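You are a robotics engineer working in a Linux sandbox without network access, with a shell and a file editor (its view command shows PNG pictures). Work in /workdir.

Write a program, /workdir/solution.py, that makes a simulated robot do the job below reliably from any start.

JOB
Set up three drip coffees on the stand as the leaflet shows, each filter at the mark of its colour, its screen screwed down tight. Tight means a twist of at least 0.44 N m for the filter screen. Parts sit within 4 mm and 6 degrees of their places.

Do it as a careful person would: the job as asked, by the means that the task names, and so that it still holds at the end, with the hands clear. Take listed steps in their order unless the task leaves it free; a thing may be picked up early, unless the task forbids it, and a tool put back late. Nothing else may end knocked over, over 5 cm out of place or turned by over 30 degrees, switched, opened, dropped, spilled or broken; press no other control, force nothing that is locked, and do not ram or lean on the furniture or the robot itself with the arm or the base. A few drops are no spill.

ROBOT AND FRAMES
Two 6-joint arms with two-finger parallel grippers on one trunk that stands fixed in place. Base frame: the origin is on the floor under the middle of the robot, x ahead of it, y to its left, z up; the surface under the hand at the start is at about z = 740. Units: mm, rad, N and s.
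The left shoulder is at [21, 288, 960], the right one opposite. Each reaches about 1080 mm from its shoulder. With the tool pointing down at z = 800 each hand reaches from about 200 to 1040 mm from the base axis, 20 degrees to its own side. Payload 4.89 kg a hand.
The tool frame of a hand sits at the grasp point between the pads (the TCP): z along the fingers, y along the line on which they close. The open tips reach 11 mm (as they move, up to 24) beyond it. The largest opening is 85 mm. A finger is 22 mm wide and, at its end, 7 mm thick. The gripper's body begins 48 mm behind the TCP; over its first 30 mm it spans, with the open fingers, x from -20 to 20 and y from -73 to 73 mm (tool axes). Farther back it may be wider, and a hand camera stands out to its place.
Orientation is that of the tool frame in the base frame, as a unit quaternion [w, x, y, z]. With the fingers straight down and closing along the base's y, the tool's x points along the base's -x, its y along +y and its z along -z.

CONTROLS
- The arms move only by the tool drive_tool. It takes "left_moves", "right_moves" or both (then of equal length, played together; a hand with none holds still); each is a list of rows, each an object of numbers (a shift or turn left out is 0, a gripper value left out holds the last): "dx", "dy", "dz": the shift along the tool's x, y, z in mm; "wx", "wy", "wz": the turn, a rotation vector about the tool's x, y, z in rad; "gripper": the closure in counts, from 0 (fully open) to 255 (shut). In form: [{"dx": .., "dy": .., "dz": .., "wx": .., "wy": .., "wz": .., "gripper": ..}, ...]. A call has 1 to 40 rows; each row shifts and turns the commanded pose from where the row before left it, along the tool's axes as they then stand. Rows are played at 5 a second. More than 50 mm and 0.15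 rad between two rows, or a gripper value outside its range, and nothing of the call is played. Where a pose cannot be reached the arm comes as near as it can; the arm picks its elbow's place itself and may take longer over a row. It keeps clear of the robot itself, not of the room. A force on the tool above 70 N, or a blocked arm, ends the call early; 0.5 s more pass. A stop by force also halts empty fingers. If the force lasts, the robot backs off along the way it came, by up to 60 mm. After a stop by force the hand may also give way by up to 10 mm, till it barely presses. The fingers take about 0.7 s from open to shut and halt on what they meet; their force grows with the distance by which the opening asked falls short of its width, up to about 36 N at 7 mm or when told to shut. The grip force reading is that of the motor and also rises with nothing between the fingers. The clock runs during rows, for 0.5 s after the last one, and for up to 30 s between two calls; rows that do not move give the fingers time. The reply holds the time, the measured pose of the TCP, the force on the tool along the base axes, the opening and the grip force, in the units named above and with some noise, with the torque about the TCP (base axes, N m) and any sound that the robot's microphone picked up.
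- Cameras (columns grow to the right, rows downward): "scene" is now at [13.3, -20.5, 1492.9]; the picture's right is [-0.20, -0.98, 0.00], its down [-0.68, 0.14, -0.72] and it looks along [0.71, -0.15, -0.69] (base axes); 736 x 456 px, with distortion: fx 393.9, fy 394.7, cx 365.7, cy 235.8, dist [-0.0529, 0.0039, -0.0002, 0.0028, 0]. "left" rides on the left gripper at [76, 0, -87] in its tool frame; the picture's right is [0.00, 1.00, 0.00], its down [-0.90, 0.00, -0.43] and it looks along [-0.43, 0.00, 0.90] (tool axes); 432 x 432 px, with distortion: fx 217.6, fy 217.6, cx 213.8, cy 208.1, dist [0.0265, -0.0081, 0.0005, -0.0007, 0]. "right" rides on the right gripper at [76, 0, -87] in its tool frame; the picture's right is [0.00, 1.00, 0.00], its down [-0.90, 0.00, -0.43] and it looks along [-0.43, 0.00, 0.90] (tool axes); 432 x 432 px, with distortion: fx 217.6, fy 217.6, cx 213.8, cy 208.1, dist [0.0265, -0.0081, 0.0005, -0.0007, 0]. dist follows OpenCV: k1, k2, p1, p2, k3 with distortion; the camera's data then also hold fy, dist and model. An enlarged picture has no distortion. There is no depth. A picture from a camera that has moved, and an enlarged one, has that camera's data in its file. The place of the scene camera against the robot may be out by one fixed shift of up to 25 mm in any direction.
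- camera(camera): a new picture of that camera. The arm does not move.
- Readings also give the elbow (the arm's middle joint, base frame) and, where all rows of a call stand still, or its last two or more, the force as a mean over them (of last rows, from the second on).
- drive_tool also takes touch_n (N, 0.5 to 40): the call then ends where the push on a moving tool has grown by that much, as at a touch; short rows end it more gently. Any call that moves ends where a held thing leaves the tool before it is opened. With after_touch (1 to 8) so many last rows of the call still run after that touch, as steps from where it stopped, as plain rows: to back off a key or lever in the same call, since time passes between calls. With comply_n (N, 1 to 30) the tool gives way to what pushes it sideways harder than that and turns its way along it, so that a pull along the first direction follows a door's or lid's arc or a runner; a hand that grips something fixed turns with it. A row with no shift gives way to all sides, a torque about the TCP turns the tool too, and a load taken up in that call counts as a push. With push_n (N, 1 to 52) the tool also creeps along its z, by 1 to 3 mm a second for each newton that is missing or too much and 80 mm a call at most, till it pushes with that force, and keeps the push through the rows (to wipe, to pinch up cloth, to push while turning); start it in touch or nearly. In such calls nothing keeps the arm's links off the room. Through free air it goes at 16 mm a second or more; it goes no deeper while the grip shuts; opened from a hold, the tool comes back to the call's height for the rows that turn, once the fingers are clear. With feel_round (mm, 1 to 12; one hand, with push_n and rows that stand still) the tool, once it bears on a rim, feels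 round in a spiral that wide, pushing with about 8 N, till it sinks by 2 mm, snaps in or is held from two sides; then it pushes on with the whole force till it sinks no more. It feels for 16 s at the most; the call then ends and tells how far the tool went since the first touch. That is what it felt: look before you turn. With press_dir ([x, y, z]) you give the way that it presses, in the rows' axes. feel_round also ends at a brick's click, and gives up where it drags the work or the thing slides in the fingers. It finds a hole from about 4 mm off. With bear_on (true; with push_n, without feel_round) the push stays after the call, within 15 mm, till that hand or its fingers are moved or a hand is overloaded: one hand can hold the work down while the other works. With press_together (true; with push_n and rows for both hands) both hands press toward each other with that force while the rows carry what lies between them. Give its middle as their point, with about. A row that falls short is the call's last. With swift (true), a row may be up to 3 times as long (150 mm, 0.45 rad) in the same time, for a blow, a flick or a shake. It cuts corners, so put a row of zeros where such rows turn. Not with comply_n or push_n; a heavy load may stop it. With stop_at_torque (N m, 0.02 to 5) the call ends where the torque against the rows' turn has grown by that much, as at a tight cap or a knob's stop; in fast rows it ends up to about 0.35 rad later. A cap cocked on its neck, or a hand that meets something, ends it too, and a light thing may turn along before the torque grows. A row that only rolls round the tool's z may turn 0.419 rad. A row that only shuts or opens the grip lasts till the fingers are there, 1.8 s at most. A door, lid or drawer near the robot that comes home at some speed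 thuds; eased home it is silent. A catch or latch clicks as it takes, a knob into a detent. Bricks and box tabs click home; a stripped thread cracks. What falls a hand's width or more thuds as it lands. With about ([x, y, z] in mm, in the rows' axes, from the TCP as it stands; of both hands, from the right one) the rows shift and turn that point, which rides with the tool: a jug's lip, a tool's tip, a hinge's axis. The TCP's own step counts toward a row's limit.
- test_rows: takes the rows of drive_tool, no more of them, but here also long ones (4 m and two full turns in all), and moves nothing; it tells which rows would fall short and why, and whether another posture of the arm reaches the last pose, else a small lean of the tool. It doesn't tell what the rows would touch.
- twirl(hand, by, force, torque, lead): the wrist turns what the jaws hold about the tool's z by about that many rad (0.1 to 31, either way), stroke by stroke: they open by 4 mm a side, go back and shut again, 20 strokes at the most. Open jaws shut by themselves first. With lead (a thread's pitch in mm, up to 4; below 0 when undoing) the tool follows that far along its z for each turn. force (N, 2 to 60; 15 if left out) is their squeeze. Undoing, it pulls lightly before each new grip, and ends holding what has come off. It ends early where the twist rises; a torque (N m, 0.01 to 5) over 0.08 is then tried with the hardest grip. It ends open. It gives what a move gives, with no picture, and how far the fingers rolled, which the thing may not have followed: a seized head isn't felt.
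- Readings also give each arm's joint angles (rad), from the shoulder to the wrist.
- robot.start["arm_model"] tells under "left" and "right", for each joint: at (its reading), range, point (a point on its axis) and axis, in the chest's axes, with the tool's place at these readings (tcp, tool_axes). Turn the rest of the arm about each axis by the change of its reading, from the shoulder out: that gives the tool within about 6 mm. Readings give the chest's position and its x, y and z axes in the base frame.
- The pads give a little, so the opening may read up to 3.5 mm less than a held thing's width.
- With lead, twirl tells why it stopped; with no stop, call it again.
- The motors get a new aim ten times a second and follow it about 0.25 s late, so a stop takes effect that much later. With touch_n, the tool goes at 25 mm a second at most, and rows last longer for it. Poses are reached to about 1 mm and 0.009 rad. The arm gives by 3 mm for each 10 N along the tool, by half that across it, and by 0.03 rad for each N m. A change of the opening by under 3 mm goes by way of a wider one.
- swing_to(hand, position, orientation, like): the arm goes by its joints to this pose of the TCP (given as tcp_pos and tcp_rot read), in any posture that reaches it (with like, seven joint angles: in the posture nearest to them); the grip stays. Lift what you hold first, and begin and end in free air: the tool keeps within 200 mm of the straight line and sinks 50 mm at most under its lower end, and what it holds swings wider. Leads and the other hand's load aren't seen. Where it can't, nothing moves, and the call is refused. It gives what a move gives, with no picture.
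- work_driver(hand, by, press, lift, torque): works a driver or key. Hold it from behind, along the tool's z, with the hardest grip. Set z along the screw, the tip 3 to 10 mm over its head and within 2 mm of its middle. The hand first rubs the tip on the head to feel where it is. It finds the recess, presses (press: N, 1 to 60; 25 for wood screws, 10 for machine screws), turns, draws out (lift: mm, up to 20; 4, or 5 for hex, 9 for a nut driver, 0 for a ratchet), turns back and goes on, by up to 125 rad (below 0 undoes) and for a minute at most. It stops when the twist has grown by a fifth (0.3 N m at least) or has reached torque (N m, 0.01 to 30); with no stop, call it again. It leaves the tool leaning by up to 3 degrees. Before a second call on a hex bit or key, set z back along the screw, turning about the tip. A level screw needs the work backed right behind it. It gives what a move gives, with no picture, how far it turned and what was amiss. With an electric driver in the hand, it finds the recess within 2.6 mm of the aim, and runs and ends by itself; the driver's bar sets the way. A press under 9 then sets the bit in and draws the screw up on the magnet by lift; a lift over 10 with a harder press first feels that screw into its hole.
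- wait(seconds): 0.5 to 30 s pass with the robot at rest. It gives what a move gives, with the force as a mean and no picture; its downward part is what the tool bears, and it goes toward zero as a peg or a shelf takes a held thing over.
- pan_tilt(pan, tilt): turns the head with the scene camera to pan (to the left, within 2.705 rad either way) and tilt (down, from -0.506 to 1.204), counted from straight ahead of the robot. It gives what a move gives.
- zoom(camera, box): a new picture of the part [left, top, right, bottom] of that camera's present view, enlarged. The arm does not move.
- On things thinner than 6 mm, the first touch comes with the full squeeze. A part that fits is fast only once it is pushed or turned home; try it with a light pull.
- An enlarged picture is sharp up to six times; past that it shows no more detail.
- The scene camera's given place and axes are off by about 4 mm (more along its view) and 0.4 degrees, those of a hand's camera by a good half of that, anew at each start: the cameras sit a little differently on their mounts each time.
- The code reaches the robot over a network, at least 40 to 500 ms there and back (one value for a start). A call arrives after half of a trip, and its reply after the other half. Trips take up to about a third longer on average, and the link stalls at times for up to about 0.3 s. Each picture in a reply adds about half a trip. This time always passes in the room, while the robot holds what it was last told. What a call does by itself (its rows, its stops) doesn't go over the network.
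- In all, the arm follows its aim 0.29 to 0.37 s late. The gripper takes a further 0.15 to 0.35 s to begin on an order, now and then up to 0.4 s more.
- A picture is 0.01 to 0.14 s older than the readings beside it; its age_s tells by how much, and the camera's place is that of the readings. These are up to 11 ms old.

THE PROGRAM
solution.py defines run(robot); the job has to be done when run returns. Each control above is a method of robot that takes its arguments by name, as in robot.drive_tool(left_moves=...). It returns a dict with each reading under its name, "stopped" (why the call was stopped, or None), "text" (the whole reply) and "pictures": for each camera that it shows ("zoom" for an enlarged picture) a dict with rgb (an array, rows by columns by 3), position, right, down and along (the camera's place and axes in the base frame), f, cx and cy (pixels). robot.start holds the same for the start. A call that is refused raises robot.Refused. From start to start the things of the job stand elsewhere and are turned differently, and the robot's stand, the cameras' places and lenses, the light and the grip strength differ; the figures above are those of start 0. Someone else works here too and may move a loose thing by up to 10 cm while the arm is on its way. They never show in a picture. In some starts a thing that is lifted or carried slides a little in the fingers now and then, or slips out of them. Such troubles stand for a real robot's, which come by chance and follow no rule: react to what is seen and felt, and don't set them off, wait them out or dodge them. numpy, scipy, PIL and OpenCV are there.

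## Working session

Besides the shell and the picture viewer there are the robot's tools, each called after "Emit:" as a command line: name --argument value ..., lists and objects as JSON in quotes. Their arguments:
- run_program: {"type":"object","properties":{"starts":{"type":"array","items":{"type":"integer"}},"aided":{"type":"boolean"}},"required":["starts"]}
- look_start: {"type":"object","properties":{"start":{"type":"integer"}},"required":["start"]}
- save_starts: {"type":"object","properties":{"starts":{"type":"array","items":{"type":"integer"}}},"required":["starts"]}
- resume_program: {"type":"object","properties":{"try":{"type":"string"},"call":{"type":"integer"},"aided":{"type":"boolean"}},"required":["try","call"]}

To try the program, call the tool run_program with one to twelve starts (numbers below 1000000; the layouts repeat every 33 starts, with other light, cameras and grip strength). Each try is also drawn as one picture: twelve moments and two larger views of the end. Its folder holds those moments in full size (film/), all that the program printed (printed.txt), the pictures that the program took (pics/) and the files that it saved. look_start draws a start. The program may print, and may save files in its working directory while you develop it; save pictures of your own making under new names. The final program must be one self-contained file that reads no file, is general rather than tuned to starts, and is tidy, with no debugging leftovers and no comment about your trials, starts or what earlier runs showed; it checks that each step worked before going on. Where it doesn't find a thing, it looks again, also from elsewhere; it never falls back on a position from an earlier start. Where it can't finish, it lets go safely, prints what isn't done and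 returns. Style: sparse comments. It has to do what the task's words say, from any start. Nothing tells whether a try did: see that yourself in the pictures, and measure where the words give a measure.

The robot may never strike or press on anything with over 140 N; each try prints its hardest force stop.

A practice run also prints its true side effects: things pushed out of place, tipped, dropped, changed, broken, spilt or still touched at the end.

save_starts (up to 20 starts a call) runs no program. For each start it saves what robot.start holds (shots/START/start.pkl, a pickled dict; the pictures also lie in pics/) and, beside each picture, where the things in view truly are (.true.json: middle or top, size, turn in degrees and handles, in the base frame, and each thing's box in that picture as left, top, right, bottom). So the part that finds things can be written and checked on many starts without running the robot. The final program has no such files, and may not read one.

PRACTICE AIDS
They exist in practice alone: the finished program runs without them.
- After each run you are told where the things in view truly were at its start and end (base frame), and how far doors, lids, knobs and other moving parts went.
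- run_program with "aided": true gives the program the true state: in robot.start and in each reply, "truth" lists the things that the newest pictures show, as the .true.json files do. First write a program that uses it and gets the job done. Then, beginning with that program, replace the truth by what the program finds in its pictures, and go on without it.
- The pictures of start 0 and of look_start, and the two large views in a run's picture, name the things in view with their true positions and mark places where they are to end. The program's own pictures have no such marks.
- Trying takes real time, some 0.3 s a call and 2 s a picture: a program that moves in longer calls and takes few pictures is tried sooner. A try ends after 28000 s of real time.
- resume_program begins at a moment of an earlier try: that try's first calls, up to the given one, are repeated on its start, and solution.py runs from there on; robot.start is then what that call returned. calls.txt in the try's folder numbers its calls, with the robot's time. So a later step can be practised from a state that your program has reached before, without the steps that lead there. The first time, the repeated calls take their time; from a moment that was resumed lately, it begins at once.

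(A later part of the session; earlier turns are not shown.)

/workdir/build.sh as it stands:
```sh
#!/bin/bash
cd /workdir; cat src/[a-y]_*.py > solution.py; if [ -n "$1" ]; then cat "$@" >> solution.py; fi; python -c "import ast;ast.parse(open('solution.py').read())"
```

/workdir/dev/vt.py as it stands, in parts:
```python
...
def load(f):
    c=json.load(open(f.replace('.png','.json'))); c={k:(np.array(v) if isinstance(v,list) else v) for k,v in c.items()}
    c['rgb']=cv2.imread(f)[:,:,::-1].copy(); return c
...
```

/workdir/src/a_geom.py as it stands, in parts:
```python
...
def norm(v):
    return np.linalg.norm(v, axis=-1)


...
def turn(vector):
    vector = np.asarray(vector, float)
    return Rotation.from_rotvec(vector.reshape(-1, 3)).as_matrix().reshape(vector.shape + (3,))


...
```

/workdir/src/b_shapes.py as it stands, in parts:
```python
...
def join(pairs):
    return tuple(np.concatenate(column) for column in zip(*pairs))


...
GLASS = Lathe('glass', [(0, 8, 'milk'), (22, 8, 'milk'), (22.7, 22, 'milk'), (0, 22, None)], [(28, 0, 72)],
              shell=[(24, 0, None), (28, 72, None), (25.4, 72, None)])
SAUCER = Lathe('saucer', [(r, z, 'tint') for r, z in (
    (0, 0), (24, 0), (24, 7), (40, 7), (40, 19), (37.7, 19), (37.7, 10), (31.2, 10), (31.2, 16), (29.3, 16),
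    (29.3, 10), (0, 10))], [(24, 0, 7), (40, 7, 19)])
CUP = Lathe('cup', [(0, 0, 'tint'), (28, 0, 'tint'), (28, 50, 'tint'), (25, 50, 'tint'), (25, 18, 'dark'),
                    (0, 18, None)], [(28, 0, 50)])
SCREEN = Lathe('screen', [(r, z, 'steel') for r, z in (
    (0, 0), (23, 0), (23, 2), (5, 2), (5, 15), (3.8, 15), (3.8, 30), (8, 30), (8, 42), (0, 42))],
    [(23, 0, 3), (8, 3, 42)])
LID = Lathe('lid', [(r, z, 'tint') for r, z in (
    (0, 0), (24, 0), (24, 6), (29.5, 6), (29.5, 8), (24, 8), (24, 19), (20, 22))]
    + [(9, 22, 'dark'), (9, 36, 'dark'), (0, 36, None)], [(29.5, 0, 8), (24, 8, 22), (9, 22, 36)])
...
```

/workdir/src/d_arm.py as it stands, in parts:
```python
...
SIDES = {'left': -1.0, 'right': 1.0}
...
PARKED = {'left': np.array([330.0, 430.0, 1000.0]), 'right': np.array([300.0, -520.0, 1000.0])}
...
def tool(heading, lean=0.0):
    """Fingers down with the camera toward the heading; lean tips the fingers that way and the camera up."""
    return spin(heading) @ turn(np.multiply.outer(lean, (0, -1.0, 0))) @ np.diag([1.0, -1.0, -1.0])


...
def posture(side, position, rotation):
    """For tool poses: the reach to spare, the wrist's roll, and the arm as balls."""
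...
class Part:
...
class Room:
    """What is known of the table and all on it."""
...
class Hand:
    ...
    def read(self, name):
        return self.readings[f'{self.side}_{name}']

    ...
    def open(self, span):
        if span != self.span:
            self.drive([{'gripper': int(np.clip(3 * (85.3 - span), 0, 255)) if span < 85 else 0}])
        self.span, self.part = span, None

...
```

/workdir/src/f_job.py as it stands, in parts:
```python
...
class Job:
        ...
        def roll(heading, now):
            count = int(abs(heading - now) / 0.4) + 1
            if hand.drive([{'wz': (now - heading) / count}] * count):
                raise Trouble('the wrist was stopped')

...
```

```bash
cd /workdir && sed -n 283,356p src/f_job.py; cat dump.py; cat dev/vt.py
```

```text
            goal = self.seat(shape, well)
            rim = max([TABLE + 24] + [under.pose[2] + under.shape.height / 2 for under in room.stack(well)])
        target = goal[:3] - half * UP
        self.travel(hand, grip_pose(shape, goal, heading, lean)[0] + (rim - target[2] + 15) * UP, rotation)
        for nudge in np.r_[np.zeros((2, 3)), ring(1.0, 0, 4)]:
            self.inspect(hand)
            middle, axis = hand.held
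            foot, rotation = middle - half * axis, swing(hand.rotation @ axis, UP) @ hand.rotation
            position = np.r_[(target + nudge)[:2], rim + 4] - rotation @ foot
            hand.glide(position, rotation, 12)
            hand.aim(foot, target + nudge)
            touched = hand.feel(hand.position - (rim + 9 - target[2]) * UP)
            if not hand.holds():
                raise Trouble(f'the {part} slipped out')
            if touched and (hand.position + hand.rotation @ foot - target)[2] < (2 if well is not None else 9):
                break
            hand.glide(position + 11 * UP, step=12)
        else:
            raise Trouble(f'the {part} does not go home')
        part.pose = pose_of(hand.position + hand.rotation @ middle)
        room.parts.append(part)
        hand.open(min(85, hand.span + 10))
        hand.glide(hand.position - BACK * hand.rotation[:, 2], step=18)
        self.check(hand, part, goal, well)

    def check(self, hand, part, goal, well):
        score, pose = self.measure(hand, part, part.pose)
        if score < 0.25:
            self.room.parts.remove(part)
            raise Trouble(f'the {part} is not where it was set down')
        part.pose, miss = pose, pose[:3] - goal[:3]
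        if well is not None:
            if norm(miss[:2]) > 3 or abs(miss[2]) > 3 or angle_between(axis_of(pose), UP) > 5:
                raise Trouble(f'the {part} does not sit right')
            part.pose, part.well = pose_of(np.r_[pose[:2], goal[2]]), well

    def carry(self, part, plans, goal, well=None):
        """Follows the first of the (cost, side, lean, heading, heading) plans that has a free way."""
        for _, side, lean, take, give in plans:
            (p0, r0), (p1, r1) = grip_pose(part.shape, part.pose, take, lean), grip_pose(part.shape, goal, give, lean)
            balls = np.r_[hand_balls(GRIPS[part.shape][0]),
                          load_balls(part.shape, grip_offset(part.shape, lean), tool(0, lean)[2])]
            if self.room.route(side, (p0 + 30 * UP, r0), (p1 + spin(give) @ lookout(part.shape, lean), r1), balls, [part]):
                if self.pick(self.hands[side], part, take, lean):
                    self.place(self.hands[side], give, lean, goal, well)
                return
        raise Trouble(f'no free way for the {part}')

    def costs(self, part, pose, placing, skip=()):
        return {side: grip_costs(self.room, side, part.shape, pose, [part, *skip], placing) for side in SIDES}

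    @staticmethod
    def plans(take, give):
        return sorted((cost, side, *rest) for side in SIDES for cost, *rest in transfers(take[side], give[side]))

    def detour(self, part, take, near, onward=None):
        """(cost, plans, spot) for moving a part to a free spot, from which it may have to go on."""
        options = [(NEVER, [], None)]
        for rank, spot in enumerate(free_spots(self.room, part, near)):
            first = self.plans(take, self.costs(part, spot, True))
            second = self.plans(self.costs(part, spot, False), onward) if first and onward else [(0,)]
            if first and second:
                options.append((first[0][0] + second[0][0] + 0.2 * rank, first, spot))
        return min(options, key=lambda option: option[0])

    def make_way(self, point, works):
        """Moves aside a loose part near the point, without which the thing to be done works."""
        room = self.room
        near = sorted(room.loose(), key=lambda part: norm(part.pose[:2] - point))
        for skip in [[part] for part in near[:5]] + [near[:count] for count in range(2, 7)]:
            if works(skip):
                for part in skip:
                    aside = np.array([room.table[0] + 170, room.table[1] + 330 * np.sign(part.pose[1] - room.table[1])])
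                    _, plans, spot = self.detour(part, self.costs(part, part.pose, False), aside)
import json,glob,pickle,sys
import numpy as np
for s in map(int,sys.argv[1:]):
    d=pickle.load(open(f'shots/{s}/start.pkl','rb'))
    th={}
    for c in ['scene','left','right']:
        for t in json.load(open(f'shots/{s}/pics/000_{c}.true.json'))['things']:
            th[(t['name'],tuple(t['centre']))]=t
    print('==',s,len(th),d['left_tcp_pos'],d['right_tcp_pos'],d['head pan, tilt'],d['chest position'],d['pictures']['scene']['position'])
    for k in sorted(th):
        t=th[k]; print('  ',t['name'],t['centre'],t['size'],t['yaw'],t['tilt'],t['foot_top_z'])
import sys,pickle,json,time,glob
sys.path.insert(0,'/workdir')
from solution import *
import solution as S
KIND={'glass':GLASS,'saucer':SAUCER,'cup':CUP,'screen':SCREEN,'lid':LID}
def kind(name):
    sh=KIND.get(name.split()[-1]); c=name.split()[0]
    return sh,(c if c in COLOURS else 'tint')
def load(f):
    c=json.load(open(f.replace('.png','.json'))); c={k:(np.array(v) if isinstance(v,list) else v) for k,v in c.items()}
    c['rgb']=cv2.imread(f)[:,:,::-1].copy(); return c
def draw(pic,items,s=2,edges=False):
    im=np.clip(pic.rgb,0,255).astype(np.uint8)[:,:,::-1].copy()
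    if edges:
        e=np.round(pic.edges).astype(int); im[e[:,1],e[:,0]]=(255,0,255)
    im=cv2.resize(im,None,fx=s,fy=s,interpolation=cv2.INTER_CUBIC)
    for shape,pose,label in items:
        _,(fr,),(pts,_,_,_)=next(shape.views(pic.eye,pose[None]))
        for p in (pic.project(pose[:3]+pts@fr.T)+.5)*s-.5: cv2.circle(im,(int(round(p[0])),int(round(p[1]))),1,(0,255,0),-1)
        p=pic.project(pose[:3])*s; cv2.putText(im,label,(int(p[0]),int(p[1])),0,.45,(0,255,255),1)
    return im
```

View /workdir/start0/pics/000_scene.png

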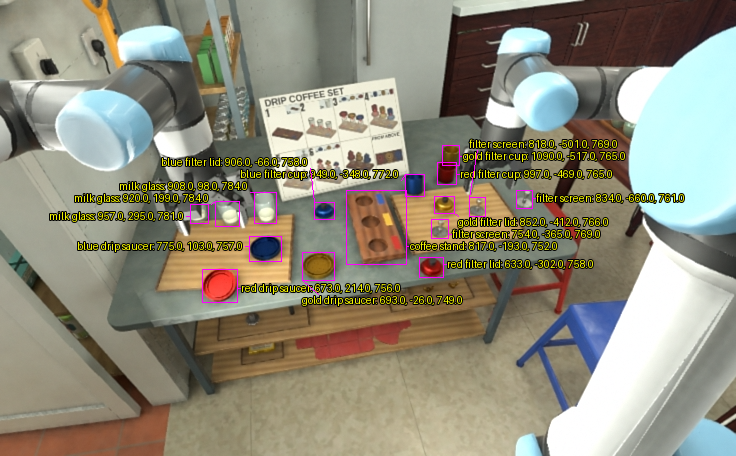

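```bash
cd /workdir && python dump.py 3 | head -30; python - <<'E'
import pickle
r=pickle.load(open('/workdir/runs/016_start3/room.pkl','rb'))
for k,v in r.items(): print(k,v)
E
ls shots; cat runs/016_start3/printed.txt | head -30
```

```text
== 3 16 [541.4, 144.9, 1070.8] [532.4, -304.0, 1020.5] [-0.176, 0.808] [0.0, -0.1, 960.0] [  10.8  -17.3 1488.3]
   blue drip saucer [940.0, 436.0, 752.0] [80.0, 80.0, 19.0] -91.0 6 [737.0, 766.0]
   blue filter cup [970.0, -380.0, 765.0] [56.0, 56.0, 50.0] 14.0 0 [740.0, 790.0]
   blue filter lid [687.0, 19.0, 758.0] [59.0, 56.0, 36.0] -160.0 0 [740.0, 776.0]
   coffee stand [825.0, -70.0, 752.0] [270.0, 110.0, 24.0] -90.0 0 [740.0, 764.0]
   filter screen [741.0, -493.0, 769.0] [46.0, 44.0, 42.0] -37.0 0 [748.0, 790.0]
   filter screen [809.0, -264.0, 769.0] [46.0, 44.0, 42.0] -78.0 0 [748.0, 790.0]
   filter screen [892.0, -442.0, 769.0] [46.0, 44.0, 42.0] -50.0 0 [748.0, 790.0]
   gold drip saucer [727.0, 353.0, 757.0] [80.0, 80.0, 19.0] 59.0 0 [748.0, 767.0]
   gold filter cup [692.0, -116.0, 765.0] [56.0, 56.0, 50.0] 0.0 0 [740.0, 790.0]
   gold filter lid [689.0, -591.0, 758.0] [59.0, 56.0, 36.0] 6.0 0 [740.0, 776.0]
   milk glass [858.0, 272.0, 784.0] [56.0, 56.0, 72.0] -179.0 0 [748.0, 820.0]
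   milk glass [940.0, -12.0, 776.0] [56.0, 56.0, 72.0] 172.0 0 [740.0, 812.0]
   milk glass [1020.0, 222.0, 776.0] [56.0, 56.0, 72.0] 105.0 0 [740.0, 812.0]
   red drip saucer [739.0, 136.0, 757.0] [80.0, 80.0, 19.0] -174.0 0 [748.0, 767.0]
   red filter cup [650.0, -318.0, 765.0] [56.0, 56.0, 50.0] -58.0 0 [740.0, 790.0]
   red filter lid [707.0, -411.0, 766.0] [59.0, 56.0, 36.0] 77.0 0 [748.0, 784.0]
stand [ 8.24751612e+02 -6.95895442e+01  7.52000000e+02 -5.54369102e-09
 -1.33053743e-09  4.71122125e+00]
table [ 6.08977809e+02 -7.21158346e+01  7.39999955e+02 -2.84977147e-09
  1.18726773e-08  1.23910962e-03]
leaflet [ 1.02054172e+03 -9.21378983e+01  7.39999922e+02  8.75654631e-10
  7.11276666e-09 -1.02336220e-01]
boards [array([ 8.11430675e+02,  2.47945203e+02,  7.43999974e+02, -3.37011859e-09,
        5.13600777e-09,  4.56285401e-03]), array([ 8.12866568e+02, -3.81511554e+02,  7.43999979e+02,  2.09769490e-09,
        9.58426777e-09, -1.01594463e-03])]
marks ['red', 'gold', 'blue']
parts [('glass', 'tint', array([ 1.01484203e+03,  2.19726348e+02,  7.80193944e+02, -2.63506672e-02,
        1.88619120e-02, -1.48879274e-08]), None), ('glass', 'tint', array([ 8.62015645e+02,  2.72986650e+02,  7.80591110e+02, -1.13954238e-02,
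        1.21029991e-02, -6.89491287e-10]), None), ('glass', 'tint', array([ 9.35733742e+02, -1.17868944e+01,  7.80070481e+02, -1.30053314e-02,
        2.72698007e-02, -2.76060095e-08]), None), ('saucer', 'red', array([ 7.41643117e+02,  1.37023537e+02,  7.54535366e+02, -3.63280931e-05,
        1.62387484e-03,  1.38700845e-08]), None), ('saucer', 'gold', array([ 7.29317380e+02,  3.53740997e+02,  7.54377832e+02,  3.08371153e-03,
        7.29491098e-03, -1.72478720e-09]), None), ('saucer', 'blue', array([ 9.35940667e+02,  4.33071194e+02,  7.54065678e+02, -1.21262774e-01,
        3.19553117e-02, -1.00922579e-09]), None), ('cup', 'red', array([ 6.48968940e+02, -3.16679780e+02,  7.67807489e+02, -1.26119311e-02,
       -2.07149429e-02,  2.22316391e-09]), None), ('cup', 'gold', array([ 6.88364283e+02, -1.14621258e+02,  7.68856820e+02, -1.69802926e-02,
        2.70147632e-03,  1.53018555e-09]), None), ('cup', 'blue', array([ 9.67290834e+02, -3.79644713e+02,  7.68905725e+02, -7.80836960e-04,
        4.07263600e-02,  1.12433369e-10]), None), ('screen', 'tint', array([ 7.44176708e+02, -4.95358407e+02,  7.66279535e+02, -1.60823869e-02,
       -9.17100495e-03,  5.61251271e-10]), None), ('screen', 'tint', array([ 8.12030572e+02, -2.64745639e+02,  7.66091366e+02, -1.27349838e-02,
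       -1.45397350e-02,  1.14492451e-11]), None), ('screen', 'tint', array([ 8.96478150e+02, -4.44795358e+02,  7.66212036e+02,  9.51638534e-04,
        3.89235644e-03, -7.81591395e-12]), None), ('lid', 'red', array([ 7.10695706e+02, -4.12896069e+02,  7.62815193e+02, -8.03135992e-03,
        6.01829830e-03, -2.79853026e-11]), None), ('lid', 'gold', array([ 6.86180389e+02, -5.89491843e+02,  7.62228680e+02,  1.37839647e-03,
        1.22447236e-02,  2.73465888e-10]), None), ('lid', 'blue', array([ 6.82503625e+02,  1.93086526e+01,  7.62759896e+02, -2.22027843e-02,
        2.65354434e-02,  6.40973640e-10]), None)]
mounts {'left': array([ 0.26780803, -1.28765049, -0.51168593,  0.0023188 ,  0.00155942,
        0.0052231 ]), 'right': array([-2.09842469e-01,  7.29681427e-02, -2.70073069e+00, -4.34889077e-03,
        2.24659092e-04,  2.10703548e-03])}
shift [ 2.5238199  -0.80619139 -6.75414126]
0
1
10
11
12
13
14
15
16
17
18
19
2
3
4
5
6
7
8
9
    6/  38 #7 stand [822.23 -68.78 752.     0.     0.     4.72] ['red', 'gold', 'blue'] table [606.45 -71.31   0.  ] leaflet [ 1.01802e+03 -9.13300e+01 -1.00000e-01] boards [[808.91, 248.75, 0.0], [810.34, -380.71, 0.0]] missing [] shift [ 0.   0.  -6.8]
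  mount [ 0.27 -1.29 -0.51] [0.13 0.09 0.3 ] stand [824.91 -69.71] 269.96 4 truth d=[-0.1  0.3  0. ] tilt 0
  mount [-0.21  0.07 -2.7 ] [-0.25  0.01  0.12] stand [824.6  -69.47] 269.91 4 truth d=[-0.4  0.5  0. ] tilt 0
   72/ 133 #25 stand [824.75 -69.59 752.     0.     0.     4.71] ['red', 'gold', 'blue'] table [608.98 -72.12   0.  ] leaflet [ 1.02054e+03 -9.21400e+01 -1.00000e-01] boards [[811.43, 247.95, 0.0], [812.87, -381.51, 0.0]] missing [] shift [ 2.5 -0.8 -6.8]
```

```bash
cd /workdir && ./build.sh dev/log.py && cat > dev/mock.py <<'E'
"""Kinematic mock: checks the planner on true layouts without the simulator."""
import sys,pickle,json,time,glob,copy
sys.path.insert(0,'/workdir')
import numpy as np
src=''.join(open(f).read() for f in sorted(glob.glob('/workdir/src/[a-y]_*.py')))
exec(compile(src,'sol','exec'))
KIND={'glass':GLASS,'saucer':SAUCER,'cup':CUP,'screen':SCREEN,'lid':LID}
def load_room(f):
    r=pickle.load(open(f,'rb')); R=Room()
    R.stand,R.table,R.leaflet,R.boards,R.marks=r['stand'],r['table'],r['leaflet'],r['boards'],r['marks']
    for n,c,p,w in r['parts']:
        P=Part(KIND[n],c,p); P.well=w; R.parts.append(P)
    return R
class Bot:
    Refused=RuntimeError
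    def __init__(s):
        s.start=pickle.load(open('/workdir/shots/3/start.pkl','rb')); s.rows=0; s.calls=0
        s.p={k:PARKED[k].copy() for k in SIDES}; s.R={k:tool(np.pi) for k in SIDES}
        s.start.update(s.rd())
    def rd(s):
        d={'stopped':None,'t':s.rows*.2+s.calls*.9}
        for k in SIDES:
            d[k+'_tcp_pos']=s.p[k].tolist(); d[k+'_tcp_rot']=np.roll(Rotation.from_matrix(s.R[k]).as_quat(),1).tolist(); d[k+'_wrist_torque']=[0,0,0]
        return d
    def drive_tool(s,**kw):
        s.calls+=1
        for k in SIDES:
            for r in kw.get(k+'_moves',[]):
                d=np.array([r.get(a,0) for a in('dx','dy','dz')],float); w=np.array([r.get(a,0) for a in('wx','wy','wz')],float)
                assert norm(d)<=50 and (norm(w)<=.15 or (norm(w[:2])==0 and norm(w)<=.419)),r
                s.p[k]=s.p[k]+s.R[k]@d; s.R[k]=s.R[k]@turn(w); s.rows+=1
                sp,ro,_=posture(k,s.p[k],s.R[k])
                if sp<-0.5: print('   !! out of reach',k,np.round(s.p[k]),round(float(sp),1))
        return s.rd()
E
echo ok
```

```text
ok
```

Emit:
run_program --starts '[3]' --aided true

```text
start 3: the program ran to its end; ended at 1022 s after 591 calls; force stops 0; side effects: none; picture: runs/017_start3/film.png
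truly, at the start (base frame, mm): coffee stand middle [825.0, -70.0, 752.0], turned -90.0 degrees; milk glass middle [1020.0, 222.0, 776.0], turned 105.0 degrees; red drip saucer middle [739.0, 136.0, 757.0], turned -174.0 degrees; red filter cup middle [650.0, -318.0, 765.0], turned -58.0 degrees; red filter lid middle [707.0, -411.0, 766.0], turned 77.0 degrees; milk glass middle [858.0, 272.0, 784.0], turned -179.0 degrees; gold drip saucer middle [727.0, 353.0, 757.0], turned 59.0 degrees; gold filter cup middle [692.0, -116.0, 765.0], turned 0.0 degrees; gold filter lid middle [689.0, -591.0, 758.0], turned 6.0 degrees; milk glass middle [940.0, -12.0, 776.0], turned 172.0 degrees; blue drip saucer middle [940.0, 436.0, 752.0], turned -91.0 degrees; blue filter cup middle [970.0, -380.0, 765.0], turned 14.0 degrees; blue filter lid middle [687.0, 19.0, 758.0], turned -160.0 degrees; filter screen middle [809.0, -264.0, 769.0], turned -78.0 degrees; filter screen middle [892.0, -442.0, 769.0], turned -50.0 degrees; filter screen middle [741.0, -493.0, 769.0], turned -37.0 degrees
truly, at the end (base frame, mm): coffee stand middle [825.0, -70.0, 752.0], turned -90.0 degrees; milk glass middle [834.0, -69.0, 788.0], turned 88.0 degrees; red drip saucer middle [833.0, 26.0, 827.0], turned -173.0 degrees; red filter cup middle [833.0, 27.0, 852.0], turned -30.0 degrees; red filter lid middle [832.0, 28.0, 889.0], turned 109.0 degrees; milk glass middle [835.0, -164.0, 788.0], turned 165.0 degrees; gold drip saucer middle [834.0, -68.0, 827.0], turned 43.0 degrees; gold filter cup middle [834.0, -68.0, 852.0], turned 0.0 degrees; gold filter lid middle [835.0, -67.0, 889.0], turned 52.0 degrees; milk glass middle [833.0, 25.0, 788.0], turned 170.0 degrees; blue drip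 saucer middle [834.0, -165.0, 827.0], turned -137.0 degrees; blue filter cup middle [835.0, -164.0, 852.0], turned 29.0 degrees; blue filter lid middle [835.0, -163.0, 889.0], turned -175.0 degrees; filter screen middle [834.0, -68.0, 866.0], turned -62.0 degrees
 0.78 [ 688.8 -590.4  757.4] moved [-0.1  1.2 -2.7] tilt 1.2 truth d=[-0.2  0.6 -0.6] tilt 0
    feel right False short [ 0.1 -0.6  0.5] F [-0.1, -0.4, -0.4]
  941/1829 #539 PLACE gold lid [834.3 -68.2 889. ] 1 head 315
    #540 ['heard: thud']
    #540 STOP stopped in row 14 (right hand): the held thing left the tool; the commanded pose is now the measured one
Trouble: the right hand was stopped on its way
  950/1854 #547 stand [825.05 -69.57 752.     0.     0.     4.71] ['red', 'gold', 'blue'] table [609.  -72.4   0. ] leaflet [ 1.01982e+03 -9.23200e+01 -1.00000e-01] boards [[809.32, 248.21, 0.0], [812.8, -387.89, -0.01]] missing [] shift [ 2.6 -0.9 -6.7]
  950/1854 #547 PICK gold lid [ 749. -404.  763.] right head 45 lean 0
  #550 measure gold lid 0.82 [ 744.2 -401.6  765.4] moved [0.3 0.  0.8] tilt 0.8 truth d=[ 0.2  0.4 -0.6] tilt 0
    feel right False short [-0.2  0.6 -0.5] F [-0.2, 0.2, 0.7]
  969/1868 #554 PLACE gold lid [834.3 -68.2 889. ] 1 head 75
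  #556 measure gold cup 0.65 [834.3 -67.2 851.4] moved [-0.1  1.  -0.6] tilt 0.8 truth d=[ 0.3 -0.2 -0.6] tilt 0
  #558 measure gold lid 0.59 [832.8 -68.2 920.8] moved [-0.3  0.8  1.2] tilt 1.5 truth d=[-0.2  0.8  0.8] tilt 1
    held [ 0.2 -0.5 29.5] [ -1.2  -0.1 -57.3] open 18.0
    aim [ 0.76 -0.82]
    feel right True short [-0.4 -1.3 10.2] F [-0.3, -0.5, 0.3]
  #567 measure gold lid 0.60 [833.6 -65.9 919.9] moved [ 0.  -0.3  0.6] tilt 1.9 truth d=[-0.4  0.1  0.9] tilt 4
    held [-0.1 -0.5 28.9] [  0.2  -0.2 -57.3] open 18.0
    aim [ 0.2  -0.15]
    feel right True short [0.6 1.1 5.4] F [0.3, 0.7, 0.0]
  #573 measure gold lid 0.76 [835.  -66.9 888.6] moved [ 0.2 -1.  -1.7] tilt 0.2 truth d=[-0.   0.1 -0.4] tilt 0
  993/1899 #573 PICK blue lid [683.  19. 763.] right head 75 lean 0
  #577 measure blue lid 0.83 [686.8  18.9 758. ] moved [ 0.  -0.4 -0.6] tilt 0.6 truth d=[-0.2 -0.1  0. ] tilt 0
    feel right False short [-0.1  0.  -0.3] F [-0.5, -0.8, -0.1]
 1005/1912 #581 PLACE blue lid [ 834.3 -164.4  889. ] 2 head 60
  #583 measure blue cup 0.73 [ 835.  -164.2  851.7] moved [ 0.7  0.2 -0.3] tilt 0.6 truth d=[-0.  -0.2 -0.3] tilt 0
  #585 measure blue lid 0.59 [ 834.6 -164.1  920.9] moved [-0.7  0.1  0. ] tilt 1.0 truth d=[-0.4 -0.1 -0.1] tilt 1
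    held [-0.3 -0.6 29.9] [ -0.9  -0.4 -57.3] open 17.8
    aim [-0.13 -0.04]
    feel right True short [-0.2  1.3  5. ] F [0.3, 0.1, 0.2]
  #590 measure blue lid 0.83 [ 834.9 -163.3  888.9] moved [ 0.  -0.4 -0.4] tilt 0.8 truth d=[-0.1 -0.3 -0.1] tilt 0
```

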